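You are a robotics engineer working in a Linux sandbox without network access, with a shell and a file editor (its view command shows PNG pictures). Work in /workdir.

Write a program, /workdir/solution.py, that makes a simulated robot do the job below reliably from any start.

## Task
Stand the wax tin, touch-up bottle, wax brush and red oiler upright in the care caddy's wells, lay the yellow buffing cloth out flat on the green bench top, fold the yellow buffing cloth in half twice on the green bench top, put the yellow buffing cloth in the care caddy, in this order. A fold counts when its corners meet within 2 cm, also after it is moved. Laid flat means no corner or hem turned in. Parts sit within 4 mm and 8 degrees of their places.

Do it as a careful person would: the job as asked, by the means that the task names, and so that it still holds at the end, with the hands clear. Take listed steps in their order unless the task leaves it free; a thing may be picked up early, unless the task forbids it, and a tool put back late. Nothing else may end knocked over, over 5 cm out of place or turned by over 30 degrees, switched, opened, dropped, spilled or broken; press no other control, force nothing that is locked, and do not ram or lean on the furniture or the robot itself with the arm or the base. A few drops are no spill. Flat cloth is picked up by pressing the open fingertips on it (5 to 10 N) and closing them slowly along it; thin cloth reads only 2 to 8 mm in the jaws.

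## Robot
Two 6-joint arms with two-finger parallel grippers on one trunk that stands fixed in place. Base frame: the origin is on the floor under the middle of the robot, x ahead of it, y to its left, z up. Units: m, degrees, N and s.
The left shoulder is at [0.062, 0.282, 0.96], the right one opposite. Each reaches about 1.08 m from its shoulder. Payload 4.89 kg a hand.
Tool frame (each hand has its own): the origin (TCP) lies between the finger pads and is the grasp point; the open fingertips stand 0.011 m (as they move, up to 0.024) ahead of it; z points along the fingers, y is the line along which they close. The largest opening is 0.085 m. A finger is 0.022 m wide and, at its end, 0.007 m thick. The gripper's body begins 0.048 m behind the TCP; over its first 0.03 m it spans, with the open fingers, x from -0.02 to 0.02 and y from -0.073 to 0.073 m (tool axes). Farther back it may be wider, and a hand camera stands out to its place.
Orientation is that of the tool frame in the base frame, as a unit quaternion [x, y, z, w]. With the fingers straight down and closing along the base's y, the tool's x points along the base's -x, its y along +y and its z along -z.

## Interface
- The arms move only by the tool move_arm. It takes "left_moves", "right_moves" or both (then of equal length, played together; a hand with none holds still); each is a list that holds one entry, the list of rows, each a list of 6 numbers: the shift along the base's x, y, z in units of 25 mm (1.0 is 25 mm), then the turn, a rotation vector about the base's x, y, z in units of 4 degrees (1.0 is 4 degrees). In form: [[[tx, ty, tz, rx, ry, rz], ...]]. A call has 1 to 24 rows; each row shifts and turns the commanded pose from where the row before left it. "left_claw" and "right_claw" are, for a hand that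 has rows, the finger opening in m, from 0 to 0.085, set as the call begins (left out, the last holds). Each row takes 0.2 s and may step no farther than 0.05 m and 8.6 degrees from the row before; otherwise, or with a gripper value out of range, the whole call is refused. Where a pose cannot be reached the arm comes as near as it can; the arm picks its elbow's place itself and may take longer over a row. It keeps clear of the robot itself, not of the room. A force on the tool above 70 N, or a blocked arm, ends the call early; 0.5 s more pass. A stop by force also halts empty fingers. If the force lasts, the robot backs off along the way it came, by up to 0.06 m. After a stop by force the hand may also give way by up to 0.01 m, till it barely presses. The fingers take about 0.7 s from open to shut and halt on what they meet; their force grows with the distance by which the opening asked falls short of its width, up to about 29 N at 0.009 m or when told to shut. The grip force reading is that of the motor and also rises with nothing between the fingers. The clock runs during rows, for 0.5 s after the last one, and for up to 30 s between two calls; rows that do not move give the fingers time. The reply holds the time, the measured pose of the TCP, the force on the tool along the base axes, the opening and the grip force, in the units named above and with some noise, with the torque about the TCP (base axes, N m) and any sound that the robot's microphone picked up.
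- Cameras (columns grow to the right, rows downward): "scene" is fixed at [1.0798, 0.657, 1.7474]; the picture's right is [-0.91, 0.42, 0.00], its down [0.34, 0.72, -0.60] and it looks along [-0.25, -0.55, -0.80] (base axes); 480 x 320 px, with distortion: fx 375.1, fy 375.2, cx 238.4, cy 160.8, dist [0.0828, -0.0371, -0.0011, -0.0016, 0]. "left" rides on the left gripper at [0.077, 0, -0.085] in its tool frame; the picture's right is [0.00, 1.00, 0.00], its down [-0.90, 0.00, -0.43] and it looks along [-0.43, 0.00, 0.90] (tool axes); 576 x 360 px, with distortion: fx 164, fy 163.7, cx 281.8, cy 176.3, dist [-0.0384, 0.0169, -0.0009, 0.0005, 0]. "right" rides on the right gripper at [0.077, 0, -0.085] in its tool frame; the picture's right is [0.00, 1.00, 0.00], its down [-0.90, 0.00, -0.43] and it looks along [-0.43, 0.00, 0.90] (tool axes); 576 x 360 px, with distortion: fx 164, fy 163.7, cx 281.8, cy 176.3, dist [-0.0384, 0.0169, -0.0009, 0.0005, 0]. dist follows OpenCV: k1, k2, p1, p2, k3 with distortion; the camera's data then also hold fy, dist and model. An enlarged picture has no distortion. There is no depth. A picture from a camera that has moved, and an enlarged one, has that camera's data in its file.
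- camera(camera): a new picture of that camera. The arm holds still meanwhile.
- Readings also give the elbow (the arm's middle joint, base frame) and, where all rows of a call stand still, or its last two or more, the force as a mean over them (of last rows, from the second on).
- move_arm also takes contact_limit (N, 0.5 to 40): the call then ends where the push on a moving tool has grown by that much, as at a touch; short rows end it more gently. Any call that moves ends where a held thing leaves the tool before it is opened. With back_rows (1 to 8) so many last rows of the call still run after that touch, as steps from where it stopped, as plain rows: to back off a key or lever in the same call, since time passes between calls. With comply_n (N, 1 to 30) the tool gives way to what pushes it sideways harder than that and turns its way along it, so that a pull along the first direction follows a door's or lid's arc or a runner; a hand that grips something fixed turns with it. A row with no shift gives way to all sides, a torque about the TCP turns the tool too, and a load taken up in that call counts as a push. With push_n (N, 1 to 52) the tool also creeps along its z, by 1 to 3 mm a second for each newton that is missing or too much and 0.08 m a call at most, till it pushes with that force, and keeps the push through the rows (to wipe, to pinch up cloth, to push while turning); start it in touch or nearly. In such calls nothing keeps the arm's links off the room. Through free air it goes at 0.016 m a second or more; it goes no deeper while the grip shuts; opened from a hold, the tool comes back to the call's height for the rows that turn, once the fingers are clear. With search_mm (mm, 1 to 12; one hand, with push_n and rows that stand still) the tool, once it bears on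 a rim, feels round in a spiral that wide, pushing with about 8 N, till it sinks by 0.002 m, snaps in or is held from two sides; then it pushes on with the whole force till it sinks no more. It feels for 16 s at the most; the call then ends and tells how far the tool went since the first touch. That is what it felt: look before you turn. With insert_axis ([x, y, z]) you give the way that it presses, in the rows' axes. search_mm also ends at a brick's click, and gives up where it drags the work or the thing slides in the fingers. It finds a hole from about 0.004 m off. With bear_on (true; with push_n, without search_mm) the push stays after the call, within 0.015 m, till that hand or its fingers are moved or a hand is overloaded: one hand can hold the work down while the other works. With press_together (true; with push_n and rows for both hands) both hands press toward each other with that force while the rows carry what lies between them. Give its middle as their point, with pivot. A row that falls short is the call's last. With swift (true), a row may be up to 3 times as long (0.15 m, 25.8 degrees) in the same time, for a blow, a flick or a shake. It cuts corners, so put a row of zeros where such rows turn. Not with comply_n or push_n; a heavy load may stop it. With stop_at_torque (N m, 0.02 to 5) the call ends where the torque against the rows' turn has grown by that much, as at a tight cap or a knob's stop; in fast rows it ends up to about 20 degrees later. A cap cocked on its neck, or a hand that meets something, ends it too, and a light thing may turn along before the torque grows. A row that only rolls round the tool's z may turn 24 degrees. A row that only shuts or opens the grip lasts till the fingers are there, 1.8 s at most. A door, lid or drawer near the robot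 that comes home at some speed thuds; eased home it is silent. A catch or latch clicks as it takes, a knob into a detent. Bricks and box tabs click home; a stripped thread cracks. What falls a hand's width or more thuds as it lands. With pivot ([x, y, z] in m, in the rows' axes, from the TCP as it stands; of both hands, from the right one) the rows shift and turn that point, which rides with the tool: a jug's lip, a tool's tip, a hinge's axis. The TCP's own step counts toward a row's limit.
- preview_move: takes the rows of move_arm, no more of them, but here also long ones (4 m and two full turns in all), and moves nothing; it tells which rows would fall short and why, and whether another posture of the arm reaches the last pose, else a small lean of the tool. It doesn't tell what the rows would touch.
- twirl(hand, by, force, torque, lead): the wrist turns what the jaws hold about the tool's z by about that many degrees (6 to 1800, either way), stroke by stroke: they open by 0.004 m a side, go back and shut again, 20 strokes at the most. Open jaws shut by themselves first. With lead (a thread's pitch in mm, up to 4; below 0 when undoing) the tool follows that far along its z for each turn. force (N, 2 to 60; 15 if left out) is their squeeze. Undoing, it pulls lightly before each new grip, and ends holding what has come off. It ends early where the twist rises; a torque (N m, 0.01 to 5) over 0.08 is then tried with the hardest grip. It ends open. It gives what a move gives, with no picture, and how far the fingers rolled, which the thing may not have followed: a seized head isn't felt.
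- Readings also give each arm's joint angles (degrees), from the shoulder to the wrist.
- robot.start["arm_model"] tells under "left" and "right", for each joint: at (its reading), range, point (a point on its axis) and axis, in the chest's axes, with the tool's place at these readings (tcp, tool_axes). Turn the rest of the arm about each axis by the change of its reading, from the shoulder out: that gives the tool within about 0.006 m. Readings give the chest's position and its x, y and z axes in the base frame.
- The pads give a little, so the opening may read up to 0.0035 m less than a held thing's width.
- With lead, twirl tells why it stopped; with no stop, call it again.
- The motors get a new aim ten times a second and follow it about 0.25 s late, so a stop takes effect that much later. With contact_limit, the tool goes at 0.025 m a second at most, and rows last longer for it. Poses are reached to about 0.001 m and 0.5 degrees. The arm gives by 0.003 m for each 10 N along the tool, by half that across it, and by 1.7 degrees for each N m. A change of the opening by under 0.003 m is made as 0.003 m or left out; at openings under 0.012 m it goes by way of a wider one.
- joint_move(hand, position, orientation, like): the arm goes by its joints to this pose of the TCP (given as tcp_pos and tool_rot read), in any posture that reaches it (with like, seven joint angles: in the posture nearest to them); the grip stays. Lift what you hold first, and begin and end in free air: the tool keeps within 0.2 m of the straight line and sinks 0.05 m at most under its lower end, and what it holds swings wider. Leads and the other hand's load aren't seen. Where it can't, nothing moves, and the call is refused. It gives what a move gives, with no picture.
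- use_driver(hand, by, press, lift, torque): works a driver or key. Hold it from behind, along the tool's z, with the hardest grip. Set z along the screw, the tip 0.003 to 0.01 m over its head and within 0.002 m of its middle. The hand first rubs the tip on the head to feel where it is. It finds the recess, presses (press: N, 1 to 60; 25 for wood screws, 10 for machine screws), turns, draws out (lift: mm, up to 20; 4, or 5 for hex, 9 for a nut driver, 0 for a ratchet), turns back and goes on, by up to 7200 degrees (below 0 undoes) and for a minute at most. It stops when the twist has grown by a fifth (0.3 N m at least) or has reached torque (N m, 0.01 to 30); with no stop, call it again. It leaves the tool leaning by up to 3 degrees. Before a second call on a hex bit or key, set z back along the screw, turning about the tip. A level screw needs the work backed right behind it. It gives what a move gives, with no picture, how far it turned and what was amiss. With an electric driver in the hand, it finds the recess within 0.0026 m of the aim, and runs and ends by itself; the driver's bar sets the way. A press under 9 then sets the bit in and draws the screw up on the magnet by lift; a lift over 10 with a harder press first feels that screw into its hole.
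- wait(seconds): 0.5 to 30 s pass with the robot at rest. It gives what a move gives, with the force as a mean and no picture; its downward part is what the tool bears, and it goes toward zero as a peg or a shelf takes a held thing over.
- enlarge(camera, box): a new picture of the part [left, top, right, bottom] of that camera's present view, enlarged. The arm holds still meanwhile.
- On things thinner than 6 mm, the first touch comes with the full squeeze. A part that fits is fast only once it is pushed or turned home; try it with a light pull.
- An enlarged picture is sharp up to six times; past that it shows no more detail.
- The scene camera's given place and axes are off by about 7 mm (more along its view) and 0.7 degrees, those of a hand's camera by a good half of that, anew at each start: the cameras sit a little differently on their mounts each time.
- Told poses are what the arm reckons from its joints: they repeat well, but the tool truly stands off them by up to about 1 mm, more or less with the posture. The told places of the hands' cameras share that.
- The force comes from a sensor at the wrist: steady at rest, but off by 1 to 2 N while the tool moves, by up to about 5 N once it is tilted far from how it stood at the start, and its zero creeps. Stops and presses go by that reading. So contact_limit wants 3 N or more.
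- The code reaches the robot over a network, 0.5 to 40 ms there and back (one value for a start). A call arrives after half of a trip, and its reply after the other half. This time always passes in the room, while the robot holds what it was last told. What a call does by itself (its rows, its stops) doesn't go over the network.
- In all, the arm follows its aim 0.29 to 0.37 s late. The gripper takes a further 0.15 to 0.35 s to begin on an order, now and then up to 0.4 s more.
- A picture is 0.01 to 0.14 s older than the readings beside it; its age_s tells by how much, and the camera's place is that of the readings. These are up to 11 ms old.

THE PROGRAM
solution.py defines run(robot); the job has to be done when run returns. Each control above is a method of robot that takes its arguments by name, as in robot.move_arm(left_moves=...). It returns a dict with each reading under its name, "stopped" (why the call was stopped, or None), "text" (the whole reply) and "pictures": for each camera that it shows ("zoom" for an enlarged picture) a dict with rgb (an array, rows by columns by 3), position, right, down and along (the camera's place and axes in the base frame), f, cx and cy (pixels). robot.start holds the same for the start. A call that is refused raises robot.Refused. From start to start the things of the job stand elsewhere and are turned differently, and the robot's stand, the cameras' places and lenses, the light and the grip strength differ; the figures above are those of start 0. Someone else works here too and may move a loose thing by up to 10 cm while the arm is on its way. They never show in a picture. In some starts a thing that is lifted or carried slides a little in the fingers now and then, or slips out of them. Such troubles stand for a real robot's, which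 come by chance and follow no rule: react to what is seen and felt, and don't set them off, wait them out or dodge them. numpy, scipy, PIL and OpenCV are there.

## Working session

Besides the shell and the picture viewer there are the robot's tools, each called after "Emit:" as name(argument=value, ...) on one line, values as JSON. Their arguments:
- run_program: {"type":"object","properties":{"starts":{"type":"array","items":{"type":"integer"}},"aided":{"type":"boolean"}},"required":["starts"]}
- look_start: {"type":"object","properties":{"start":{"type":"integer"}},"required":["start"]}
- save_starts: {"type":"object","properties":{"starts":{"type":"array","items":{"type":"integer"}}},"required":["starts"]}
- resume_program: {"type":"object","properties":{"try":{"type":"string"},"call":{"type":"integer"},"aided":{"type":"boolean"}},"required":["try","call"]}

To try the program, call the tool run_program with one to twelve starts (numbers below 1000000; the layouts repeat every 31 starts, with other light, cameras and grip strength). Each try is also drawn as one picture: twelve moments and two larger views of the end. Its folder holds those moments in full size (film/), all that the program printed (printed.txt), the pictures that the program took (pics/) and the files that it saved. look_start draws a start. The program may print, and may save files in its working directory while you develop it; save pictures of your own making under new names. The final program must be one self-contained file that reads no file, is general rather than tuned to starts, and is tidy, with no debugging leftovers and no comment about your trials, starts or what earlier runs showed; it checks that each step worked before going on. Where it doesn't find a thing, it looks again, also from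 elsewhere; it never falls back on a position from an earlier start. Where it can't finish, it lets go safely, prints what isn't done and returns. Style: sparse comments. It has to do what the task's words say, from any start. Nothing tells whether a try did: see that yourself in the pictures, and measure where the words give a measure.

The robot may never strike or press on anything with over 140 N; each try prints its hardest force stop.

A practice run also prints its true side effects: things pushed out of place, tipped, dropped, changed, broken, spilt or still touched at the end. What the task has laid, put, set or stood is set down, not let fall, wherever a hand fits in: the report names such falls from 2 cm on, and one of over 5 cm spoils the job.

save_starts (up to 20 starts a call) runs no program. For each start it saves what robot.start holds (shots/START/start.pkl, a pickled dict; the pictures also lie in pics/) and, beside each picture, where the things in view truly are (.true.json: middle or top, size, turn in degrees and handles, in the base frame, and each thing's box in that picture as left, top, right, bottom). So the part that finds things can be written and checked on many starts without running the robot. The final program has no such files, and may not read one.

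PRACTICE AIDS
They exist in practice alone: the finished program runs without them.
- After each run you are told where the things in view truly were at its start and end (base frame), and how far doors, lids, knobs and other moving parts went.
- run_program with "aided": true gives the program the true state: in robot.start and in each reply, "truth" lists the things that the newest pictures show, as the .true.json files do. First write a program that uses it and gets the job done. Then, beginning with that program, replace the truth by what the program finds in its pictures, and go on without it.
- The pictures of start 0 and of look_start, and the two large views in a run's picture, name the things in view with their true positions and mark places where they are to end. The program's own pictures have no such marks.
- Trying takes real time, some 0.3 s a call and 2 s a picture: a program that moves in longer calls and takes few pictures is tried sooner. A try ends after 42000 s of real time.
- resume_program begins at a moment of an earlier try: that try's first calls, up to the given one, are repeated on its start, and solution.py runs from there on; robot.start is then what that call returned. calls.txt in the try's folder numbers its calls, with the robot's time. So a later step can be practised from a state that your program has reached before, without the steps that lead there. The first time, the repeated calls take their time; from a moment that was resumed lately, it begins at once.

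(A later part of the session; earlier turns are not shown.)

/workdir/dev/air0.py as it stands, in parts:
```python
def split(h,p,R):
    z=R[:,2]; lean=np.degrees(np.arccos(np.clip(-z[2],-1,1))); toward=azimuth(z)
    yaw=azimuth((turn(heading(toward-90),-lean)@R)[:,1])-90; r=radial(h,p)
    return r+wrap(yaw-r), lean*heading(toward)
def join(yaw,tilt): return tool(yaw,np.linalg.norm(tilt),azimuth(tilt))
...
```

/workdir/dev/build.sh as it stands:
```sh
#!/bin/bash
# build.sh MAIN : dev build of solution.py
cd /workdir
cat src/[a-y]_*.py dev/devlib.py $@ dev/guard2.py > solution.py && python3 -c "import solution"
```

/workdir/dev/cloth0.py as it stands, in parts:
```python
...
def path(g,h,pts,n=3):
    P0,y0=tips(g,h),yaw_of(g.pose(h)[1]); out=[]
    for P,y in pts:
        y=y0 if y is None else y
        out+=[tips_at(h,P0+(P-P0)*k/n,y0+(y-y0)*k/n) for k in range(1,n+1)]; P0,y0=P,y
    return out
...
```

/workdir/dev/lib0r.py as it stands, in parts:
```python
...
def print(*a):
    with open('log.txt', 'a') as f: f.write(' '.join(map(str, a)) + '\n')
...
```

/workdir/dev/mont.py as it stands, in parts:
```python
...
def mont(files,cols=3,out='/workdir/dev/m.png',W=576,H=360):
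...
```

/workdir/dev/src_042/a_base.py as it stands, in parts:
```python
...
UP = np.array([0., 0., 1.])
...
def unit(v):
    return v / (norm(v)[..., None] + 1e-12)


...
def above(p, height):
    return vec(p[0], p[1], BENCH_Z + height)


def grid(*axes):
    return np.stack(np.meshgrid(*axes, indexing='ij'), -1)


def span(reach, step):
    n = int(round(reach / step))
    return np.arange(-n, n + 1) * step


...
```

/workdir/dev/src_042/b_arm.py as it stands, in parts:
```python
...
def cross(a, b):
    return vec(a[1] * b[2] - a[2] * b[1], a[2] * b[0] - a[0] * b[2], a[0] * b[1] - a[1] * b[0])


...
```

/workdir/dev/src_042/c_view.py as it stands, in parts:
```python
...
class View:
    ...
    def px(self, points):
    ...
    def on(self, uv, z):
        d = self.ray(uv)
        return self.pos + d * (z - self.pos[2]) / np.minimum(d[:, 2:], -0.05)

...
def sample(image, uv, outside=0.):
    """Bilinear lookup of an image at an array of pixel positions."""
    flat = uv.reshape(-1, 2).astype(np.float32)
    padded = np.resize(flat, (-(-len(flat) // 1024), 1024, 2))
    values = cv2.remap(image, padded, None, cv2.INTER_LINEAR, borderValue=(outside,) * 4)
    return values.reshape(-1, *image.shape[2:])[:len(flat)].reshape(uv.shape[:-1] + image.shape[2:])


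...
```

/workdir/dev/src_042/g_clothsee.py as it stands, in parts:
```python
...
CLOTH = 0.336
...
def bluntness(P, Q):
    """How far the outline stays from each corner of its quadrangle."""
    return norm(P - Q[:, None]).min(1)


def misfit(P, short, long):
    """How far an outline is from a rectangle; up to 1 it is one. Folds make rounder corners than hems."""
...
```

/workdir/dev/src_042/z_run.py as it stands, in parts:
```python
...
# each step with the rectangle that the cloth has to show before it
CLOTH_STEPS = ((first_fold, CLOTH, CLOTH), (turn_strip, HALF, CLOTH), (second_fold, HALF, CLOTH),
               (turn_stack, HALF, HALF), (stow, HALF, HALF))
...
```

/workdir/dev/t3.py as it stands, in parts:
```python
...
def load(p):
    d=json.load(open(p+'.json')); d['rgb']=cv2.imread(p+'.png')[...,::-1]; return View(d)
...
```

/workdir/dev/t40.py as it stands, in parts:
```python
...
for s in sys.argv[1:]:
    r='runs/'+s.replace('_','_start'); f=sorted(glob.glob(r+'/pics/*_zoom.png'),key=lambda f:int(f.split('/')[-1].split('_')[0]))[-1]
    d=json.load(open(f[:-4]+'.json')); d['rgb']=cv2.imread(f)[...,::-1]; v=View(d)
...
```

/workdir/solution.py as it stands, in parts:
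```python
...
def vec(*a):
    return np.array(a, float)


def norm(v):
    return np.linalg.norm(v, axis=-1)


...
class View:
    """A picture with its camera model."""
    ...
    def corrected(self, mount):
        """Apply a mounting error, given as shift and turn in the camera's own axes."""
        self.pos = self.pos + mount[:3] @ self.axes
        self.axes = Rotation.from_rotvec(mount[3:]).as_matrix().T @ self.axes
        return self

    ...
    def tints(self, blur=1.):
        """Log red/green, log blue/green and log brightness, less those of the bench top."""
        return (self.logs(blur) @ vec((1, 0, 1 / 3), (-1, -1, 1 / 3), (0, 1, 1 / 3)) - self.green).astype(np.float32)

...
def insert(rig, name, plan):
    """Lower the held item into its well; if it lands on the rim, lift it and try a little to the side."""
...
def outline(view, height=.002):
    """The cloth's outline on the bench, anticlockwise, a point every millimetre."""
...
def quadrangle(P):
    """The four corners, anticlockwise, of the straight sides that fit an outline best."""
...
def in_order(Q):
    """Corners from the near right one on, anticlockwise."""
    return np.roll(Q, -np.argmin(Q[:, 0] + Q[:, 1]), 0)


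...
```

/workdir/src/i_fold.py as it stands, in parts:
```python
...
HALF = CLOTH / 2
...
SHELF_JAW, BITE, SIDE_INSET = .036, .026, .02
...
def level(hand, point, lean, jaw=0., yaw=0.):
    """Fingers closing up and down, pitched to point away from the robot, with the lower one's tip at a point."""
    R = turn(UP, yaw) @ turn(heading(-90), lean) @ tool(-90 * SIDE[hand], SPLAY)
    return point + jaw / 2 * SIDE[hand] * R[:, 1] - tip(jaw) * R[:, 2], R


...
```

```bash
cd /workdir && cat src/c_view.py; ls runs/042_start178/pics | sed -n '150,170p'; grep mount runs/042_start*/log.txt | cut -c10-120
```

```text
# ---------------------------------------------------------------- pictures

COLOURS = {
    'green': ((0, 0, -.1), (.09, .09, .9)),
    'wood': ((.35, -.03, .4), (.07, .07, .9)),
    'yellow': ((.42, -.68, 0), (.13, .25, .9)),
    'red': ((1.15, 0, -.4), (.4, .12, .9)),
    'white': ((.23, .13, .5), (.09, .07, .7)),
    'navy': ((.03, .36, -.5), (.12, .13, .7)),
    'lid': ((.53, -.06, -.2), (.07, .06, .7)),
    'brown': ((.53, -.18, -.65), (.16, .08, .7)),
    'gold': ((.38, -.78, -.4), (.22, .3, .7)),
    'tan': ((.35, -.12, .3), (.06, .06, .9)),
}


class View:
    """A picture with its camera model."""

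    def __init__(self, data, green=0.):
        self.rgb, self.green, self.hidden = data['rgb'], green, False
        self.pos = np.array(data['position'], float)
        self.axes = np.array([data['right'], data['down'], data['along']], float)
        self.focal = vec(data['f'], data.get('fy', data['f']))
        self.centre = vec(data['cx'], data['cy'])
        self.dist = np.array(data.get('dist', np.zeros(5)), float)
        self.size = np.array(self.rgb.shape[1::-1])

    def corrected(self, mount):
        """Apply a mounting error, given as shift and turn in the camera's own axes."""
        self.pos = self.pos + mount[:3] @ self.axes
        self.axes = Rotation.from_rotvec(mount[3:]).as_matrix().T @ self.axes
        return self

    def px(self, points):
        c = (points - self.pos) @ self.axes.T
        depth = np.maximum(c[..., 2], 1e-3)
        x, y = np.clip(c[..., 0] / depth, -3, 3), np.clip(c[..., 1] / depth, -3, 3)
        k1, k2, p1, p2, _ = self.dist
        rr = np.minimum(x * x + y * y, 2 * ((self.size / self.focal / 2) ** 2).sum())
        gain = 1 + rr * (k1 + rr * k2)
        uv = np.stack([x * gain + 2 * p1 * x * y + p2 * (rr + 2 * x * x),
                       y * gain + 2 * p2 * x * y + p1 * (rr + 2 * y * y)], -1)
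        return np.where(c[..., 2:] > 1e-3, uv * self.focal + self.centre, -1e4)

    def ray(self, uv):
        K = np.array([[self.focal[0], 0, self.centre[0]], [0, self.focal[1], self.centre[1]], [0, 0, 1]])
        xy = cv2.undistortPoints(np.asarray(uv, float).reshape(-1, 1, 2), K, self.dist)[:, 0]
        return unit(np.c_[xy, np.ones(len(xy))] @ self.axes)

    def on(self, uv, z):
        d = self.ray(uv)
        return self.pos + d * (z - self.pos[2]) / np.minimum(d[:, 2:], -0.05)

    def logs(self, blur=1.):
        return np.log(cv2.GaussianBlur(self.rgb.astype(np.float32), (0, 0), blur) + 4)

    def tints(self, blur=1.):
        """Log red/green, log blue/green and log brightness, less those of the bench top."""
        return (self.logs(blur) @ vec((1, 0, 1 / 3), (-1, -1, 1 / 3), (0, 1, 1 / 3)) - self.green).astype(np.float32)

    def match(self, colour):
        mean, spread = COLOURS[colour]
        return np.exp(-.5 * (((self.tints() - mean) / spread) ** 2).sum(-1)).astype(np.float32)

    def shows(self, points):
        uv = self.px(points)
        return np.all((uv > 1) & (uv < self.size - 2), -1)


def sample(image, uv, outside=0.):
    """Bilinear lookup of an image at an array of pixel positions."""
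    flat = uv.reshape(-1, 2).astype(np.float32)
    padded = np.resize(flat, (-(-len(flat) // 1024), 1024, 2))
    values = cv2.remap(image, padded, None, cv2.INTER_LINEAR, borderValue=(outside,) * 4)
    return values.reshape(-1, *image.shape[2:])[:len(flat)].reshape(uv.shape[:-1] + image.shape[2:])


def segment(a, b, n):
    return np.asarray(a) + np.linspace(0.1, 0.9, n)[:, None] * (np.asarray(b) - a)


def image_normals(view, points, tangents):
    t = unit(view.px(points + 1e-4 * tangents) - view.px(points))
    return np.stack([t[:, 1], -t[:, 0]], -1)


def pad_edges(opening):
    """Points and tangents on the outline of both finger pads, in tool axes, dark side to the left."""
    y, z = opening / 2, tip(opening)
    x = .0095
    corners = np.array([(x, y + .0065, z - .004), (x, y + .0065, z), (x, y, z), (-x, y, z), (-x, y, z - .035)])
    points, tangents = [], []
    for s in (1, -1):
        for a, b, n in zip(corners * (1, s, 1), corners[1:] * (1, s, 1), (2, 12, 16, 12)):
            points.append(segment(a, b, n))
            tangents.append(np.tile(unit(b - a) * s, (n, 1)))
    return np.vstack(points), np.vstack(tangents)


def mount_error(view, pose, opening):
    """Find how a hand camera really sits from where it shows the open finger pads."""
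    p, R = pose
    points, tangents = pad_edges(opening)
    points = p + points @ R.T
    normals = image_normals(view, points, tangents @ R.T)
    pixel = view.focal[0] / 164

    def contrast(shifts, roll, grey, width):
        moved = view.pos + (points - view.pos - shifts[..., None, :] @ view.axes) @ turn(view.axes[2], roll)
        uv = view.px(moved)
        step = sample(grey, uv - normals * width) - sample(grey, uv + normals * width)
        return np.clip(step, -.2, .8).mean(-1)

    shifts = grid(*[span(.009, .00075)] * 3).reshape(-1, 3)
    start = shifts[np.argmax(contrast(shifts, 0, view.logs(.7 * pixel).mean(2), 1.5 * pixel))]
    grey = cv2.GaussianBlur(view.rgb.astype(np.float32).mean(2), (0, 0), .8)
    grey /= 2 * np.median(grey)
    best = minimize(lambda x: .002 * x[3] ** 2 - contrast(x[:3] / 1000, x[3], grey, 1.), np.r_[start * 1000, 0],
                    method='Powell', options=dict(xtol=.02, ftol=1e-4))
    return np.r_[best.x[:3] / 1000, 0, 0, np.radians(best.x[3])], -best.fun
206_zoom.png
212_zoom.json
212_zoom.png
213_zoom.json
213_zoom.png
217_zoom.json
217_zoom.png
220_zoom.json
220_zoom.png
231_right.json
231_right.png
232_scene.json
232_scene.png
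241_zoom.json
241_zoom.png
243_zoom.json
243_zoom.png
253_left.json
253_left.png
254_scene.json
254_scene.png
start174/log.txt:mount left [ 6.  -1.9  4.4  0.   0.   3.2] 0.35
start174/log.txt:mount right [-2.3  1.4  1.3  0.   0.  -3. ] 0.26
start176/log.txt:mount left [-0.5  2.3  2.4  0.   0.  12.3] 0.31
start176/log.txt:mount right [ 1.6 -1.6 -5.1  0.   0.   7.7] 0.22
start178/log.txt:mount left [-0.1  3.  -5.5  0.   0.   4.4] 0.17
start178/log.txt:mount right [ 1.2  1.4 -3.3  0.   0.   1.5] 0.28
start179/log.txt:mount left [-1.3 -2.8 -3.7  0.   0.  -1. ] 0.37
start179/log.txt:mount right [-3.1 -3.6 -2.7  0.   0.   0.1] 0.21
start180/log.txt:mount left [ 0.8 -1.3 -6.6  0.   0.  -0.8] 0.22
start180/log.txt:mount right [-4.6 -0.7 -6.3  0.   0.   2.8] 0.27
start181/log.txt:mount left [-2.8 -2.5  5.6  0.   0.  -4.1] 0.27
start181/log.txt:mount right [-0.5 -1.6  2.7  0.   0.   4.9] 0.18
start182/log.txt:mount left [-4.9 -0.1 -5.   0.   0.   0.7] 0.2
start182/log.txt:mount right [-2.2 -2.1 -7.9  0.   0.  -6.5] 0.21
start183/log.txt:mount left [ 0.1 -1.9 -8.7  0.   0.   7.4] 0.36
start183/log.txt:mount right [-1.8 -1.9  7.8  0.   0.   5.4] 0.16
start187/log.txt:mount left [-0.3  2.   4.3  0.   0.  -2.1] 0.22
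start187/log.txt:mount right [ 3.8 -1.4  0.8  0.   0.   8.9] 0.2
start189/log.txt:mount left [-1.1 -2.9 -2.2  0.   0.   2.4] 0.24
start189/log.txt:mount right [2.8 2.5 4.8 0.  0.  1.9] 0.24
start192/log.txt:mount left [-0.5  0.7  5.8  0.   0.   2.4] 0.31
start192/log.txt:mount right [-0.2  0.6  5.9  0.   0.  -3.2] 0.15
start194/log.txt:mount left [ 2.5 -0.2  1.7  0.   0.   0.3] 0.33
start194/log.txt:mount right [-1.  -0.1  1.   0.   0.  10.2] 0.22
```

```bash
cd /workdir && cat src/a_base.py src/b_arm.py
```

```text
"""Fill the care caddy: stand four items in its wells, then spread, fold and stow the cloth."""
from collections import namedtuple
from contextlib import suppress
from itertools import product

import cv2
import numpy as np
from scipy.ndimage import gaussian_filter1d, minimum_filter1d
from scipy.optimize import minimize
from scipy.spatial.transform import Rotation

BENCH_Z = 0.74
RIM_Z, FLOOR_Z = BENCH_Z + 0.026, BENCH_Z + 0.006
UP = np.array([0., 0., 1.])
SIDE = {'left': 1, 'right': -1}
OTHER = {'left': 'right', 'right': 'left'}


class Trouble(Exception):
    """A step did not go as planned."""


class Hemmed(Trouble):
    """There is no room to take an item."""


# ---------------------------------------------------------------- geometry

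def vec(*a):
    return np.array(a, float)


def norm(v):
    return np.linalg.norm(v, axis=-1)


def unit(v):
    return v / (norm(v)[..., None] + 1e-12)


def heading(deg):
    a = np.radians(deg)
    return np.stack([np.cos(a), np.sin(a), 0 * a], -1)


def azimuth(v):
    return float(np.degrees(np.arctan2(v[1], v[0])))


def angle(a, b):
    return np.degrees(np.arccos(np.clip((unit(a) * unit(b)).sum(-1), -1, 1)))


def wrap(a, period=360.):
    return (a + period / 2) % period - period / 2


def turn(axis, deg):
    return Rotation.from_rotvec(unit(axis) * np.radians(deg)).as_matrix()


def above(p, height):
    return vec(p[0], p[1], BENCH_Z + height)


def grid(*axes):
    return np.stack(np.meshgrid(*axes, indexing='ij'), -1)


def span(reach, step):
    n = int(round(reach / step))
    return np.arange(-n, n + 1) * step


def cube(centre, *half):
    return centre + grid(*[(-h, h) for h in half]).reshape(-1, len(half))


def tool(yaw=0., lean=0., toward=None):
    """Fingers down with the camera behind heading yaw, then leant to point toward a heading."""
    toward = yaw if toward is None else toward
    return turn(heading(toward - 90), lean) @ turn(UP, yaw) @ np.diag([-1., 1., -1.])


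# ---------------------------------------------------------------- arm model

JOINT_RANGE = vec([-164, 164], [-89, 106], [0, 158], [-60, 267], [16, 164], [-170, 170])


def shoulder(hand):
    return vec(0.06, SIDE[hand] * 0.42, 0.96)


def tip(opening):
    """How far the fingertips stand ahead of the TCP."""
    return np.sqrt(0.057 ** 2 - (opening / 2 - 0.006) ** 2) - 0.033


def cross(a, b):
    return vec(a[1] * b[2] - a[2] * b[1], a[2] * b[0] - a[0] * b[2], a[0] * b[1] - a[1] * b[0])


def joints(hand, pose):
    """Joint angles of the elbow-up posture, the left arm mirrored; None if out of reach."""
    p, R = pose
    mirror = vec(1, -SIDE[hand], 1)
    z, x = R[:, 2] * mirror, R[:, 0] * mirror
    wrist = (p - shoulder(hand)) * mirror - 0.2421 * z
    radius = np.hypot(wrist[0], wrist[1])
    if radius < 0.15:
        return None
    q1 = azimuth(wrist) - np.degrees(np.arcsin(0.134 / radius))
    out, across = heading(q1), heading(q1 + 90)
    link = unit(cross(z, across))
    u, h = (wrist - 0.1 * link) @ out, (wrist - 0.1 * link)[2]
    c = (u * u + h * h - 0.425 ** 2 - 0.392 ** 2) / (2 * 0.425 * 0.392)
    if abs(c) > 1:
        return None
    q3 = np.arccos(c)
    q2 = np.arctan2(u, h) - np.arctan2(0.392 * np.sin(q3), 0.425 + 0.392 * c)
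    q4 = q2 + q3 + np.arctan2(link[2], link @ out)
    q5 = np.arccos(np.clip(z @ across, -1, 1))
    q6 = np.arctan2(cross(x, link) @ z, -link @ x)
    return np.r_[q1, np.degrees([q2, q3, q4, q5, q6])]


def reachable(hand, pose, bend=16., slack=0.):
    q = joints(hand, pose)
    return q is not None and q[2] > bend and bool(
        np.all((q > JOINT_RANGE[:, 0] - slack) & (q < JOINT_RANGE[:, 1] + slack)))


def radial(hand, p):
    """The heading of the arm's plane when the hand is over p."""
    d = (p - shoulder(hand))[:2]
    return azimuth(d) + SIDE[hand] * np.degrees(np.arcsin(0.134 / max(norm(d), 0.2)))


def attitude(hand, pose):
    """Yaw, unwrapped to the wrist's range, and the lean as a level vector."""
    p, R = pose
    lean, toward = angle(R[:, 2], -UP), azimuth(R[:, 2])
    yaw = azimuth(turn(heading(toward - 90), -lean) @ R[:, 1]) - 90
    middle = radial(hand, p - 0.2421 * R[:, 2])
    return middle + wrap(yaw - middle), lean * heading(toward)


def blend(hand, a, b, steps):
    """Poses from a to b: the fingertips go straight and the wrist never winds past its end."""
    (yaw0, lean0), (yaw1, lean1) = attitude(hand, a), attitude(hand, b)
    start, end = a[0] + .02 * a[1][:, 2], b[0] + .02 * b[1][:, 2]
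    upright = norm(a[1][2] - b[1][2]) < .03
    poses = []
    for t in np.arange(1, steps + 1) / steps:
        if upright:
            lean = turn(UP, t * (yaw1 - yaw0)) @ ((1 - t) * lean0 + t * turn(UP, yaw0 - yaw1) @ lean1)
        else:
            lean = (1 - t) * lean0 + t * lean1
        R = tool(yaw0 + t * (yaw1 - yaw0), norm(lean), azimuth(lean))
        poses.append((start + t * (end - start) - .02 * R[:, 2], R))
    return poses


def shifted(pose, by):
    return pose[0] + by, pose[1]


def pointing(hand, point, yaw, least=0):
    """The least leant pose that brings the shut fingertips to a point."""
    for lean in range(least, 80, 2):
        R = tool(yaw, lean, radial(hand, point))
        pose = point - tip(0) * R[:, 2], R
        if reachable(hand, pose, 24):
            return pose
    raise Trouble(f'the {hand} hand cannot reach {point.round(2)}')


def hand_balls(opening):
    """Balls (x, y, z, radius) that cover the gripper, its camera and the wrist, in tool axes."""
    y, z = opening / 2, tip(opening)
    balls = [(0, 0, -.075, .03), (0, 0, -.12, .04), (0, 0, -.18, .04), (0, 0, -.25, .05),
             (.082, 0, -.096, .021), (-.042, 0, -.097, .026)]
    for s in (-1, 1):
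        balls += [(0, s * (.035 + y * .6), -.045, .016), (0, s * .058, -.07, .018)]
        for x in (-1, 1):
            balls += [(x * .0075, s * (y + .0035), z - .0035, .0035), (x * .008, s * (y + .022), z - .053, .011)]
            balls += [(x * .004, s * (y + .007), z - back, .008) for back in (.013, .025, .037)]
    return np.array(balls)


def arm_balls(hand, pose, opening):
    balls = hand_balls(opening)
    balls[:, :3] = pose[0] + balls[:, :3] @ pose[1].T
    q = joints(hand, pose)
    if q is None:
        return balls
    out, across = heading(-SIDE[hand] * q[0]), heading(-SIDE[hand] * (q[0] + 90))
    upper, fore = np.radians([q[1], q[1] + q[2]])
    elbow = shoulder(hand) + .425 * (np.sin(upper) * out + np.cos(upper) * UP)
    wrist = elbow + .392 * (np.sin(fore) * out + np.cos(fore) * UP)
    links = [(*(elbow + k * (wrist - elbow)), .045) for k in (.2, .4, .6, .8)]
    links += [(*(wrist + k * across), .048) for k in (-.02, .06, .14)]
    return np.vstack([balls, links, (*elbow, .07)])


def gap(a, b):
    return (norm(a[:, None, :3] - b[:, :3]) - a[:, 3:] - b[:, 3]).min()
```

```bash
cd /workdir && bash dev/build.sh src/z_run.py && cat > dev/steps.py <<'EOF'
import sys,glob,json,re; sys.path.insert(0,'/workdir')
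from solution import *
def steps(run,names,hand='left'):
    for r in sorted(glob.glob('/workdir/runs/%s_start*'%run)):
        calls=[l.split() for l in open(r+'/calls.txt') if l[0].isdigit()]
        en=[int(c[0]) for c in calls if c[-1]=='enlarge']
        Z=sorted(glob.glob(r+'/pics/*_zoom.png'),key=lambda f:int(f.split('/')[-1].split('_')[0]))
        L=open(r+'/log.txt').read().split('\n')
        m=[vec(*map(float,re.search(r'\[(.*)\]',l).group(1).split()))/1000 for l in L if l.startswith('mount '+hand)]
        if len(Z)!=len(en) or not m: print('skip',r,len(Z),len(en)); continue
        C=None
        for i,l in enumerate(L):
            if l.startswith('   cloth'): s=l.strip(); C=np.array(eval(s[6:s.index(']]')+2]))/1000+(0,0,.74)
            w=l.split()
            if w and w[0]=='STEP' and w[1] in names and int(w[2]) in en:
                f=Z[en.index(int(w[2]))]; d=json.load(open(f[:-4]+'.json')); d['rgb']=cv2.imread(f)[...,::-1]; v=View(d)
                T=v.tints().reshape(-1,3); v.green=np.median(T[(T[:,0]<-.1)&(T[:,1]<-.02)&(T[:,1]>-.4)&(T[:,2]>3.6)],0)
                yield r.split('/')[-1].replace('_start','_'),w[1],int(w[2]),v.corrected(m[-1]),C,L[i:],m[-1],f
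EOF
cat > dev/t41.py <<'EOF'
from steps import *
for run in ('033','035','042'):
  for r,name,n,v,C,L,m,f in steps(run,['first_fold']):
    Q=in_order(quadrangle(outline(v))); T=C[[np.argmin(norm(C-q)) for q in Q]]; E=(Q-T)[:,:2]*1000
    nxt=[l.strip() for l in L if l.startswith('   cloth')]; pin=next(l for l in L if 'pinch' in l).split()
    H=np.array(eval(nxt[0][6:nxt[0].index(']]')+2]))[[np.argmin(norm(C-q)) for q in Q]]
    print(r,n,'dx R %.0f L %.0f  dy %.0f'%((E[0,0]+E[1,0])/2,(E[2,0]+E[3,0])/2,E[:,1].mean()),'near %.0f far %.0f'%((E[0,0]+E[3,0])/2,(E[1,0]+E[2,0])/2),'| hang R %d L %d'%(H[0,2]-H[1,2],H[3,2]-H[2,2]),pin[6],pin[2],(m[:3]*1000).round(0))
EOF
cd dev && python3 t41.py
```

```text
033_125 447 dx R 0 L -2  dy -2 near -1 far -0 | hang R -5 L 2 0.0029 0.0032 [-3. -1.  0.]
033_125 749 dx R -3 L -3  dy -1 near -3 far -3 | hang R -1 L -2 0.0040 0.0032 [-3. -1.  0.]Traceback (most recent call last):
  File "/workdir/dev/t41.py", line 5, in <module>
    nxt=[l.strip() for l in L if l.startswith('   cloth')]; pin=next(l for l in L if 'pinch' in l).split()
                                                                ~~~~^^^^^^^^^^^^^^^^^^^^^^^^^^^^^^
StopIteration
```

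```bash
cd /workdir/dev && sed -i "s/    Q=in_order(quad/    if not any('pinch' in l for l in L) or len(L)<9: continue\n    Q=in_order(quad/" t41.py && python3 t41.py
```

```text
033_125 447 dx R 0 L -2  dy -2 near -1 far -0 | hang R -5 L 2 0.0029 0.0032 [-3. -1.  0.]
033_125 749 dx R -3 L -3  dy -1 near -3 far -3 | hang R -1 L -2 0.0040 0.0032 [-3. -1.  0.]
033_127 617 dx R -2 L -0  dy 1 near -1 far -0 | hang R -2 L 1 0.0033 0.0026 [ 1. -0. -1.]
033_130 665 dx R 0 L 0  dy -0 near -1 far 1 | hang R -2 L 6 0.0032 0.0032 [2. 4. 4.]
033_133 289 dx R -1 L -3  dy 1 near -1 far -2 | hang R 0 L 2 0.0024 0.0039 [2. 3. 1.]
033_137 541 dx R -2 L -3  dy -0 near -3 far -2 | hang R -3 L -3 0.0033 0.0040 [-3.  0.  1.]
033_141 311 dx R -2 L -3  dy 1 near -2 far -3 | hang R 1 L 1 0.0044 0.0053 [ 1. -0.  2.]
033_141 558 dx R -1 L -3  dy -0 near -1 far -2 | hang R -1 L 1 0.0023 0.0027 [ 1. -0.  2.]
033_144 342 dx R -4 L 2  dy -2 near -1 far -2 | hang R 3 L -2 0.0032 0.0027 [ 2.  2. -4.]
033_148 317 dx R -0 L -4  dy -1 near -3 far -2 | hang R 2 L 1 0.0032 0.0040 [ 1. -1. -7.]
033_148 789 dx R 3 L -1  dy -2 near -0 far 2 | hang R -4 L 1 0.0040 0.0029 [ 1. -1. -7.]
033_153 361 dx R -4 L -4  dy 1 near -2 far -6 | hang R 7 L 1 0.0049 0.0043 [0. 4. 1.]
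033_154 249 dx R 0 L -1  dy -0 near 0 far -1 | hang R 1 L -10 0.0029 0.0024 [ 1.  0. -4.]
033_154 517 dx R -0 L 1  dy 0 near -0 far 1 | hang R 2 L -1 0.0029 0.0029 [ 1.  0. -4.]
035_155 360 dx R -6 L -7  dy 1 near -5 far -8 | hang R 1 L -2 0.0027 0.0027 [-3.  0. -6.]
035_157 294 dx R 2 L -2  dy 0 near 1 far -1 | hang R -2 L 0 0.0028 0.0028 [ 5. -0.  1.]
035_159 251 dx R -7 L -4  dy 0 near -4 far -6 | hang R 2 L -1 0.0031 0.0031 [-4.  5.  8.]
035_160 747 dx R -6 L -4  dy -0 near -5 far -5 | hang R -2 L 3 0.0029 0.0032 [3. 1. 1.]
035_165 541 dx R -6 L -3  dy 1 near -4 far -4 | hang R 5 L -3 0.0029 0.0029 [ 2. -2. -9.]
035_166 351 dx R -9 L -8  dy -5 near -9 far -8 | hang R 33 L 34 0.0028 0.0064 [-1. -2.  9.]
035_166 560 dx R -8 L -9  dy -3 near -10 far -8 | hang R -4 L 29 0.0048 0.0028 [-1. -2.  9.]
035_166 946 dx R -7 L -9  dy -5 near -10 far -6 | hang R -1 L 5 0.0044 0.0028 [-1. -2.  9.]
035_169 568 dx R -2 L -3  dy 1 near -3 far -2 | hang R -2 L 1 0.0035 0.0043 [2. 2. 0.]
035_171 431 dx R -4 L -4  dy 1 near -4 far -4 | hang R 5 L 0 0.0027 0.0027 [-7. -4.  2.]
035_173 319 dx R -2 L -0  dy -3 near -1 far -2 | hang R 3 L 0 0.0031 0.0028 [ 5. -3. -5.]
042_176 279 dx R -1 L 1  dy 1 near 1 far -0 | hang R -5 L -3 0.0022 0.0022 [-0.  2.  2.]
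042_178 419 dx R -7 L -7  dy -1 near -8 far -6 | hang R 0 L 35 0.0027 0.0027 [-0.  3. -6.]
042_178 776 dx R -6 L -6  dy -0 near -5 far -6 | hang R 2 L 0 0.0036 0.0027 [-0.  3. -6.]
042_179 431 dx R -4 L -2  dy -0 near -3 far -3 | hang R 2 L 0 0.0027 0.0027 [-1. -3. -4.]
042_180 287 dx R -1 L -6  dy 1 near -4 far -4 | hang R -2 L 3 0.0040 0.0040 [ 1. -1. -7.]
042_181 404 dx R -2 L 3  dy 4 near -2 far 3 | hang R -3 L 10 0.0061 0.0035 [-3. -2.  6.]
042_182 307 dx R 0 L -1  dy 2 near -1 far 0 | hang R -2 L -2 0.0023 0.0044 [-5. -0. -5.]
042_183 382 dx R -1 L -2  dy 0 near -0 far -2 | hang R 0 L 0 0.0024 0.0028 [ 0. -2. -9.]
042_187 548 dx R -7 L -5  dy -0 near -5 far -7 | hang R 38 L 0 0.0029 0.0031 [-0.  2.  4.]
042_187 880 dx R -2 L -6  dy 3 near -4 far -3 | hang R 0 L 4 0.0023 0.0039 [-0.  2.  4.]
042_189 563 dx R -2 L -1  dy 2 near -3 far -0 | hang R 2 L -2 0.0029 0.0023 [-1. -3. -2.]
042_194 439 dx R -1 L -4  dy 2 near -3 far -2 | hang R -4 L 3 0.0031 0.0027 [ 2. -0.  2.]
042_194 979 dx R 1 L -3  dy 1 near -3 far 0 | hang R -2 L 7 0.0024 0.0027 [ 2. -0.  2.]
```

```bash
cd /workdir/dev && cat > t42.py <<'EOF'
from steps import *
A=[]
for run in ('033','035','042'):
  for r,name,n,v,C,L,m,f in steps(run,['first_fold']):
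    P=outline(v); Q=in_order(quadrangle(P)); T=C[[np.argmin(norm(C-q)) for q in Q]]
    tips=np.array([P[np.argmax(P@unit(q-Q.mean(0)))] for q in Q]); Tp=v.on(v.px(T),.742)
    A.append(np.r_[((tips-Tp)[:,:2]*1000).ravel(),((Q-tips)[:,:2]*1000).ravel(),(T[:,2]-.74)*1000])
    if abs(A[-1][0:8:2].mean())>4: print(r,A[-1][:8].round(0),v.pos.round(2))
A=np.array(A); np.set_printoptions(suppress=True,precision=1,linewidth=200); print(np.median(A,0)); print(A.std(0))
EOF
python3 t42.py; grep -h "corner left" ../runs/0{33,35,42}_*/log.txt | awk '{for(i=1;i<=NF;i++) if($i=="flaw") f=$(i+1); if(f<0.8) print}' | python3 -c "
import sys,re,numpy as np
E=np.array([[float(x) for x in re.search(r'off \[(.*)\]',l).group(1).split()] for l in sys.stdin]); E=E[np.linalg.norm(E,axis=1)<9]; print(len(E),np.median(E,0),E.mean(0),E.std(0))"
```

```text
033_127 [  1.   1.  -2.   3.  32. -24.  -0.  -1.] [0.73 0.2  1.11]
035_166 [-8. -6. -7. -5. -8. -5. -7. -2.] [0.73 0.13 1.1 ]
035_166 [-8. -6. -8. -4. -8. -5. -7. -2.] [0.73 0.13 1.1 ]
035_166 [-8. -5. -5. -4. -7. -6. -6. -2.] [0.73 0.13 1.1 ]
042_178 [-2. -0. -6.  3. -6. -3. -4. -0.] [0.73 0.11 1.12]
042_178 [-2.  0. -6.  3. -7. -1. -4. -0.] [0.73 0.11 1.12]
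[ 0.1  0.6 -2.5  0.8 -2.7 -1.6 -0.3 -0.5 -1.9 -1.1  0.6 -2.1 -0.4  2.5 -2.4  2.4  1.   1.   1.   1. ]
[2.7 1.9 2.3 2.1 6.1 5.1 2.5 1.4 1.7 1.2 2.7 1.8 5.7 4.3 1.1 1.3 3.4 3.1 3.3 3.2]
88 [ 0.  0. -1.] [-0.23863636 -0.5         0.40909091] [1.06594301 1.49240501 2.36756666]
```

```bash
cd /workdir && awk '/STEP second_fold/{p=1} p{print} /ROUND/{if(p){exit}}' runs/042_start194/log.txt | cut -c1-200; ls runs/042_start194/*level.jpg; ls runs/042_start194/ | grep -A3 level | tail -4; cat dev/mont.py | head -20
```

```text
STEP second_fold 471
   shape [169. 337. 169. 341.] blunt 14 skew 1 area 0.504
   skew 8.8
   slide {'left': (np.float64(2.0), 2.5, 0)}
   slid {'left': [0.9, -1.1, 4.4]}
   cloth [[901, -60, 1], [895, -65, 1], [567, -16, 2], [567, -17, 0]] 0.52 top 17 t=770/1715
   level grip 0.0024
   cloth [[884, -64, 1], [879, -69, 1], [550, -19, 18], [551, -21, 17]] 0.51 top 19 t=779/1742
   level grip 0.0024
   cloth [[551, -16, 29], [554, -14, 30], [548, -15, 362], [548, -17, 361]] 0.06 top 363 t=786/1769
   cloth [[633, -33, 3], [633, -34, 1], [776, -16, 147], [776, -18, 146]] 0.28 top 148 t=791/1791
TROUBLE the corner is not where it was
   cloth [[792, 74, 1], [807, 47, 4], [734, 199, 1], [754, 150, 1]] 0.19 top 55 t=816/1850
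STEP second_fold 505
   shape [ 19. 293. 230. 183.] blunt 70 skew 135 area 0.180
TROUBLE the cloth does not lie as it should
   cloth [[792, 74, 1], [807, 47, 4], [734, 199, 1], [754, 150, 1]] 0.19 top 55 t=826/1855
   cloth [[792, 74, 1], [807, 47, 4], [734, 199, 1], [754, 150, 1]] 0.19 top 55 t=828/1856
ROUND 0 call 512
runs/042_start194/v35_level.jpg
runs/042_start194/v36_level.jpg
v36_level.jpg
v37_survey.jpg
v38_survey.jpg
v39_survey.jpg
import sys,cv2,numpy as np,os
def mont(files,cols=3,out='/workdir/dev/m.png',W=576,H=360):
    ims=[]
    for f in files:
        im=cv2.imread(f) if isinstance(f,str) else f
        s=min(W/im.shape[1],H/im.shape[0])
        im=cv2.resize(im,None,fx=s,fy=s,interpolation=cv2.INTER_AREA if s<1 else cv2.INTER_CUBIC)
        c=np.zeros((H,W,3),np.uint8); c[:min(H,im.shape[0]),:min(W,im.shape[1])]=im[:H,:W]
        if isinstance(f,str): cv2.putText(c,os.path.basename(f)[:-4],(4,16),0,0.5,(255,255,0),1,cv2.LINE_AA)
        ims.append(c)
    while len(ims)%cols: ims.append(np.zeros((H,W,3),np.uint8))
    cv2.imwrite(out,np.vstack([np.hstack(ims[i:i+cols]) for i in range(0,len(ims),cols)]))
if __name__=='__main__':
    a=sys.argv[1:]
    cols=int(a[0]); W=int(a[1]); mont(a[2:],cols,W=W,H=int(W*0.65))
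```

```bash
cd /workdir && python3 - <<'EOF'
import glob,cv2,sys
sys.path.insert(0,'dev')
from mont import mont
F=[]
for r in sorted(glob.glob('runs/042_*'))+sorted(glob.glob('runs/035_*')):
    f=sorted(glob.glob(r+'/*level.jpg'),key=lambda f:int(f.split('/v')[-1].split('_')[0]))
    if f:
        im=cv2.imread(f[0]); h,w=im.shape[:2]; im=im[:int(h*.8),int(w*.2):int(w*.5)].copy(); cv2.putText(im,r[-3:],(5,25),0,.9,(255,255,0),2); F.append(im)
print(len(F),F[0].shape); mont(F[:18],9,W=200,H=340)
EOF
```

```text
19 (286, 173, 3)
```

View /workdir/dev/m.png

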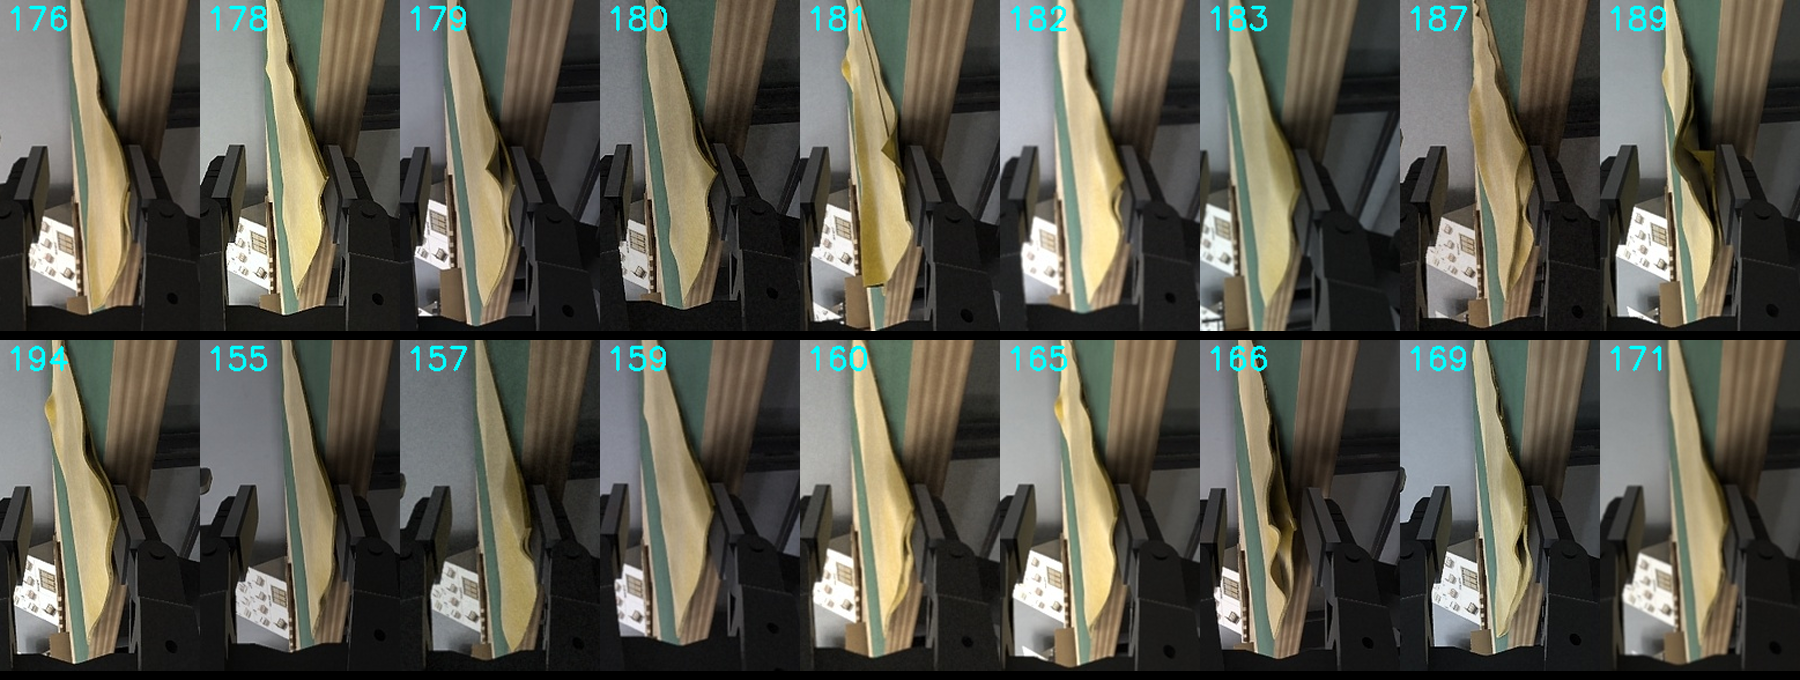

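```bash
cd /workdir/dev && cat > t43.py <<'EOF'
from steps import *
import itertools,math
for nm in ('turn_strip','turn_stack'):
 out=[]
 for run in ('033','035','042'):
  last=None
  for r,name,n,v,C,L,m,f in steps(run,[nm]):
    if last is not None and np.allclose(C,last,atol=.002): continue
    last=C; P=outline(v); Q=quadrangle(P); W=CLOTH if nm=='turn_strip' else HALF
    if Q is None or misfit(P,HALF,W)>3: continue
    a,b,c,d=Q=in_order(Q); D=lambda i,j:1000*math.dist(C[i],C[j])
    g=max(min(([D(0,1),D(2,3)],[D(0,3),D(1,2)]),key=sum)) if nm=='turn_strip' else max(D(i,j) for i,j in itertools.combinations(range(4),2))
    al=unit(c-b); U=np.c_[(P-b)@al,(P-b)@cross(UP,al)]
    e=[U[abs(U[:,0]-s)<.03,1].max() for s in (0,norm(c-b))]; w=np.ptp(U[U[:,1]>HALF-.04,0])
    out.append((round(g),'%s g%.0f ext %s w %.0f blunt %s mis %.1f'%(r,g,((vec(*e)-HALF)*1000).round().astype(int),(w-W)*1000,(bluntness(P,Q)*1000).round().astype(int),misfit(P,HALF,W))))
 print(nm); print('\n'.join(o[1] for o in sorted(out)))
EOF
python3 t43.py; rm -f log.txt
```

```text
turn_strip
033_133 g3 ext [2 1] w 1 blunt [2 3 4 3] mis 0.5
033_148 g3 ext [0 1] w 2 blunt [4 3 3 2] mis 0.3
033_137 g5 ext [-2 -2] w 6 blunt [ 2 13  2  5] mis 1.0
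033_141 g5 ext [-1  0] w 3 blunt [6 1 5 3] mis 0.4
035_157 g5 ext [1 0] w -1 blunt [2 4 3 3] mis 0.4
035_159 g5 ext [1 0] w 2 blunt [4 2 3 3] mis 0.3
035_160 g5 ext [1 0] w 4 blunt [4 3 2 6] mis 0.5
042_182 g5 ext [ 2 -1] w -0 blunt [3 2 2 6] mis 0.4
042_183 g5 ext [1 0] w -1 blunt [2 3 1 2] mis 0.3
033_125 g7 ext [ 0 -1] w 6 blunt [ 4  2 13  3] mis 0.9
033_154 g7 ext [ 1 -2] w 5 blunt [6 1 6 3] mis 0.6
042_176 g7 ext [0 2] w -0 blunt [3 2 2 2] mis 0.3
042_194 g7 ext [0 0] w 6 blunt [5 3 3 8] mis 0.6
035_169 g8 ext [-1  0] w 6 blunt [4 2 1 6] mis 0.5
042_194 g8 ext [1 2] w 1 blunt [ 6 15  4  4] mis 1.1
033_148 g9 ext [0 0] w 2 blunt [3 3 1 4] mis 0.4
033_154 g9 ext [ -1 -23] w 7 blunt [ 5  1 10  8] mis 2.5
035_155 g9 ext [ 1 -1] w 4 blunt [6 2 3 3] mis 0.4
042_180 g9 ext [1 1] w 3 blunt [1 3 4 3] mis 0.3
042_189 g9 ext [1 1] w 2 blunt [6 4 5 3] mis 0.4
033_141 g10 ext [4 0] w 5 blunt [1 0 4 3] mis 0.4
033_144 g10 ext [-2  1] w 8 blunt [5 1 0 6] mis 0.8
035_166 g10 ext [3 2] w 6 blunt [3 3 1 4] mis 0.7
042_178 g11 ext [1 1] w 1 blunt [5 2 4 4] mis 0.4
042_187 g11 ext [-3  3] w 3 blunt [7 3 2 6] mis 0.5
035_173 g12 ext [3 0] w 3 blunt [1 2 5 3] mis 0.5
042_179 g12 ext [1 2] w 2 blunt [2 3 3 4] mis 0.3
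033_125 g13 ext [0 1] w 5 blunt [ 5  1 13  4] mis 0.9
035_165 g13 ext [0 1] w 2 blunt [ 2 16  5  2] mis 1.1
035_171 g16 ext [1 1] w 1 blunt [5 1 3 3] mis 0.3
033_130 g19 ext [2 2] w -0 blunt [2 5 3 4] mis 0.3
033_153 g23 ext [0 0] w 4 blunt [7 6 3 3] mis 0.5
033_127 g25 ext [0 0] w 3 blunt [4 4 1 3] mis 0.4
042_181 g30 ext [-2 -1] w 14 blunt [ 3 15  6 20] mis 1.5
035_166 g31 ext [15 16] w 13 blunt [8 6 1 5] mis 2.0
042_187 g38 ext [7 0] w 4 blunt [7 4 0 2] mis 0.9
035_166 g39 ext [ 1 11] w 20 blunt [ 5  2  5 15] mis 1.5
042_178 g41 ext [-3 11] w 17 blunt [ 5  1  4 15] mis 1.4
turn_stack
035_160 g5 ext [5 5] w 6 blunt [4 2 4 4] mis 0.5
035_173 g5 ext [4 5] w 5 blunt [1 4 3 4] mis 0.6
033_133 g6 ext [6 3] w 5 blunt [2 3 3 2] mis 0.6
035_155 g6 ext [4 5] w 6 blunt [1 3 4 4] mis 0.7
035_159 g6 ext [4 4] w 8 blunt [1 4 4 6] mis 0.7
042_182 g6 ext [6 3] w 8 blunt [4 3 2 6] mis 0.8
042_187 g6 ext [4 3] w 4 blunt [3 2 3 3] mis 0.7
035_165 g8 ext [2 6] w 4 blunt [4 3 4 7] mis 0.7
035_169 g8 ext [6 4] w 7 blunt [3 4 3 5] mis 0.7
042_178 g8 ext [6 4] w 4 blunt [2 3 3 2] mis 0.6
033_148 g9 ext [ 4 -6] w 10 blunt [3 2 3 1] mis 1.0
033_154 g9 ext [3 3] w 7 blunt [2 2 3 5] mis 0.6
042_180 g9 ext [3 3] w 10 blunt [1 4 4 8] mis 0.9
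042_183 g9 ext [6 3] w 9 blunt [1 4 4 8] mis 0.9
035_157 g10 ext [6 2] w 9 blunt [2 3 3 8] mis 0.8
042_176 g10 ext [6 2] w 9 blunt [4 3 2 5] mis 0.9
035_171 g11 ext [5 3] w 5 blunt [2 2 2 3] mis 0.6
042_179 g12 ext [8 3] w 10 blunt [5 4 3 8] mis 1.1
033_141 g13 ext [-1 -9] w 14 blunt [8 8 3 2] mis 1.5
033_144 g13 ext [ 8 -1] w 2 blunt [4 2 4 0] mis 0.7
033_125 g14 ext [4 6] w 15 blunt [5 2 5 6] mis 1.6
033_153 g14 ext [2 0] w 10 blunt [3 2 4 2] mis 1.1
042_181 g24 ext [6 5] w 8 blunt [12  3  5  6] mis 0.9
042_189 g24 ext [2 8] w 5 blunt [0 3 4 3] mis 0.8
042_187 g45 ext [0 5] w 23 blunt [8 2 1 8] mis 2.9
```

```bash
cd /workdir/dev && cat > t44.py <<'EOF'
from steps import *
out=[];ims=[]
for r in sorted(glob.glob('/workdir/runs/042_*')+glob.glob('/workdir/runs/035_*')+glob.glob('/workdir/runs/033_*')):
  for f in sorted(glob.glob(r+'/pics/*_zoom.json')):
    d=json.load(open(f))
    if abs(d['right'][2])<.85 or d['along'][1]<0 or d['position'][2]>.8: continue
    d['rgb']=cv2.imread(f[:-5]+'.png')[...,::-1]; v=View(d)
    m=[vec(*map(float,re.search(r'\[(.*)\]',l).group(1).split()))/1000 for l in open(r+'/log.txt') if l.startswith('mount right')][-1]
    best=min(((abs((p+R@(.077,0,-.085))[2]-v.pos[2]),lean,p+R@(.077,0,-.085),e) for lean in range(84,48,-2) for e in [above((0,0),-.002-.012*np.cos(np.radians(lean)))] for p,R in [level('right',e,lean,SHELF_JAW)]),key=lambda t:t[0])
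    tipp=best[3]+v.pos-best[2]; v.corrected(m)
    G=tipp+grid(span(.014,.002)-.01,[-.012],np.arange(.004,.017,.001)).reshape(-1,3)
    B=sample(v.tints(),v.px(G))[:,2]; ref=np.median(sample(v.tints(),v.px(tipp+grid(span(.03,.01)+.07,span(.02,.01)+.03,[.006]).reshape(-1,3)))[:,2])
    out.append((round((B<ref-.7).mean(),2),r[-12:].replace('start',''),f.split('/')[-1][:4],best[1]))
    im=v.rgb[...,::-1].copy(); cv2.polylines(im,[cv2.convexHull(v.px(G).astype(np.int32))],True,(255,0,255),1); h,w=im.shape[:2]; im=im[:int(h*.8),int(w*.2):int(w*.5)].copy(); cv2.putText(im,'%s %.2f'%(r[-3:],out[-1][0]),(5,25),0,.7,(255,255,0),2); ims.append((out[-1][0],im))
print(len(out),sorted(out)[::-1][:12])
from mont import mont
mont([i for _,i in sorted(ims,key=lambda t:-t[0])[:9]],9,W=200,H=340)
EOF
python3 t44.py
```

```text
55 [(np.float64(0.98), '035_166', '1037', 84), (np.float64(0.61), '033_148', '400_', 84), (np.float64(0.54), '042_189', '699_', 84), (np.float64(0.53), '042_179', '568_', 84), (np.float64(0.52), '033_133', '418_', 82), (np.float64(0.49), '033_125', '581_', 84), (np.float64(0.46), '042_187', '1020', 84), (np.float64(0.39), '035_160', '884_', 84), (np.float64(0.39), '033_125', '534_', 84), (np.float64(0.37), '035_155', '492_', 84), (np.float64(0.37), '033_153', '493_', 84), (np.float64(0.34), '035_173', '452_', 84)]
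```

View /workdir/dev/m.png

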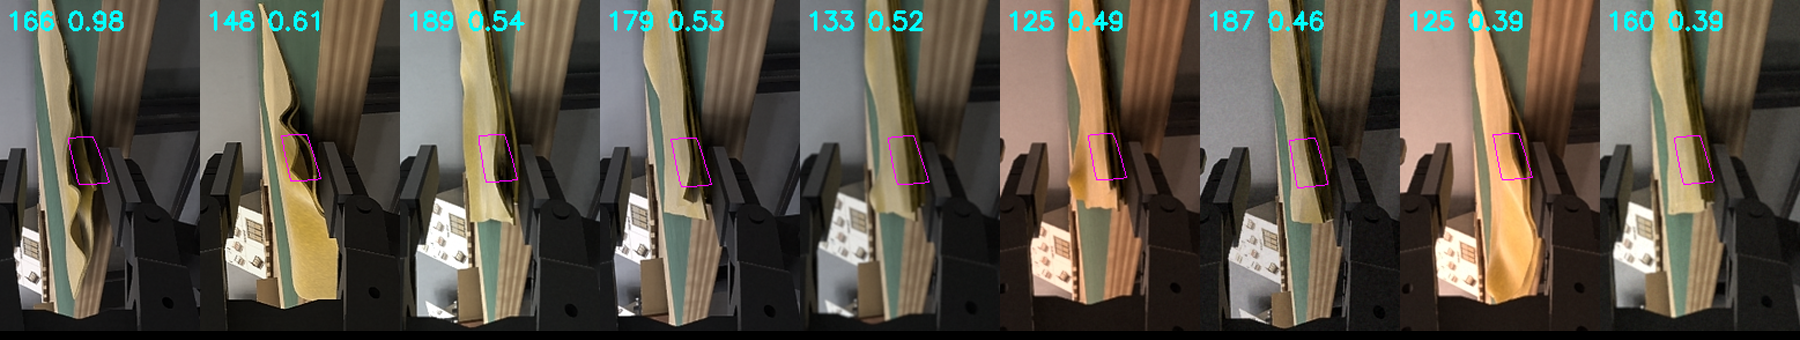

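```bash
cd /workdir/dev && sed -i "s/np.arange(.004,.017,.001)/np.arange(.011,.021,.001)/; s/span(.014,.002)-.01/span(.012,.002)-.006/; s/ref-.7/ref-.5/" t44.py && sed -i "s/ref=np.median(\(.*\))$/ref=np.percentile(\1,85)/" t44.py && python3 t44.py && cp m.png m1.png; cd ..; tail -12 runs/035_start166/log.txt | cut -c1-150; grep -A8 "STEP second_fold" runs/035_start166/log.txt | tail -5| cut -c1-150; ls runs/042_start182/ | grep -A1 level | tail -1;  python3 dev/mont.py 3 600 runs/042_start182/v29_survey.jpg $(ls runs/042_start176/*survey.jpg | tail -1) $(ls runs/042_start179/*survey.jpg | tail -1); python3 -c "
import cv2,numpy as np
cv2.imwrite('dev/m.png',np.vstack([cv2.imread('dev/m1.png'),cv2.imread('dev/m.png')]))"
```

```text
55 [(np.float64(0.81), '042_189', '651_', 84), (np.float64(0.7), '033_130', '756_', 84), (np.float64(0.69), '035_166', '1037', 84), (np.float64(0.15), '033_148', '400_', 84), (np.float64(0.05), '042_189', '699_', 84), (np.float64(0.04), '042_181', '540_', 84), (np.float64(0.02), '033_133', '418_', 82), (np.float64(0.01), '042_179', '568_', 84), (np.float64(0.01), '042_179', '519_', 84), (np.float64(0.01), '033_125', '581_', 84), (np.float64(0.0), '042_194', '526_', 84), (np.float64(0.0), '042_187', '972_', 84)]
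  File "solution.py", line 499, in move
    stopped = self.call('move_arm', **moves, **options)['stopped']
              ~~~~~~~~~^^^^^^^^^^^^^^^^^^^^^^^^^^^^^^^^
  File "solution.py", line 428, in call
    trace(self, control, reply)  #DEV
    ~~~~~^^^^^^^^^^^^^^^^^^^^^^
  File "solution.py", line 1875, in trace
    if rig.now['time_s']>CAP: raise RuntimeError('cap')
                              ^^^^^^^^^^^^^^^^^^^^^^^^^
RuntimeError: cap

real 4436
   slid {'left': [2.0, -1.0, 3.5]}
   cloth [[566, 3, 3], [893, -55, 5], [894, -57, 7], [566, -1, 14]] 0.51 top 14 t=1684/4374
   level grip 0.0023
   cloth [[551, -3, 15], [880, -60, 5], [881, -62, 7], [551, -6, 16]] 0.51 top 17 t=1694/4409
   level grip 0.0028
v29_survey.jpg
```

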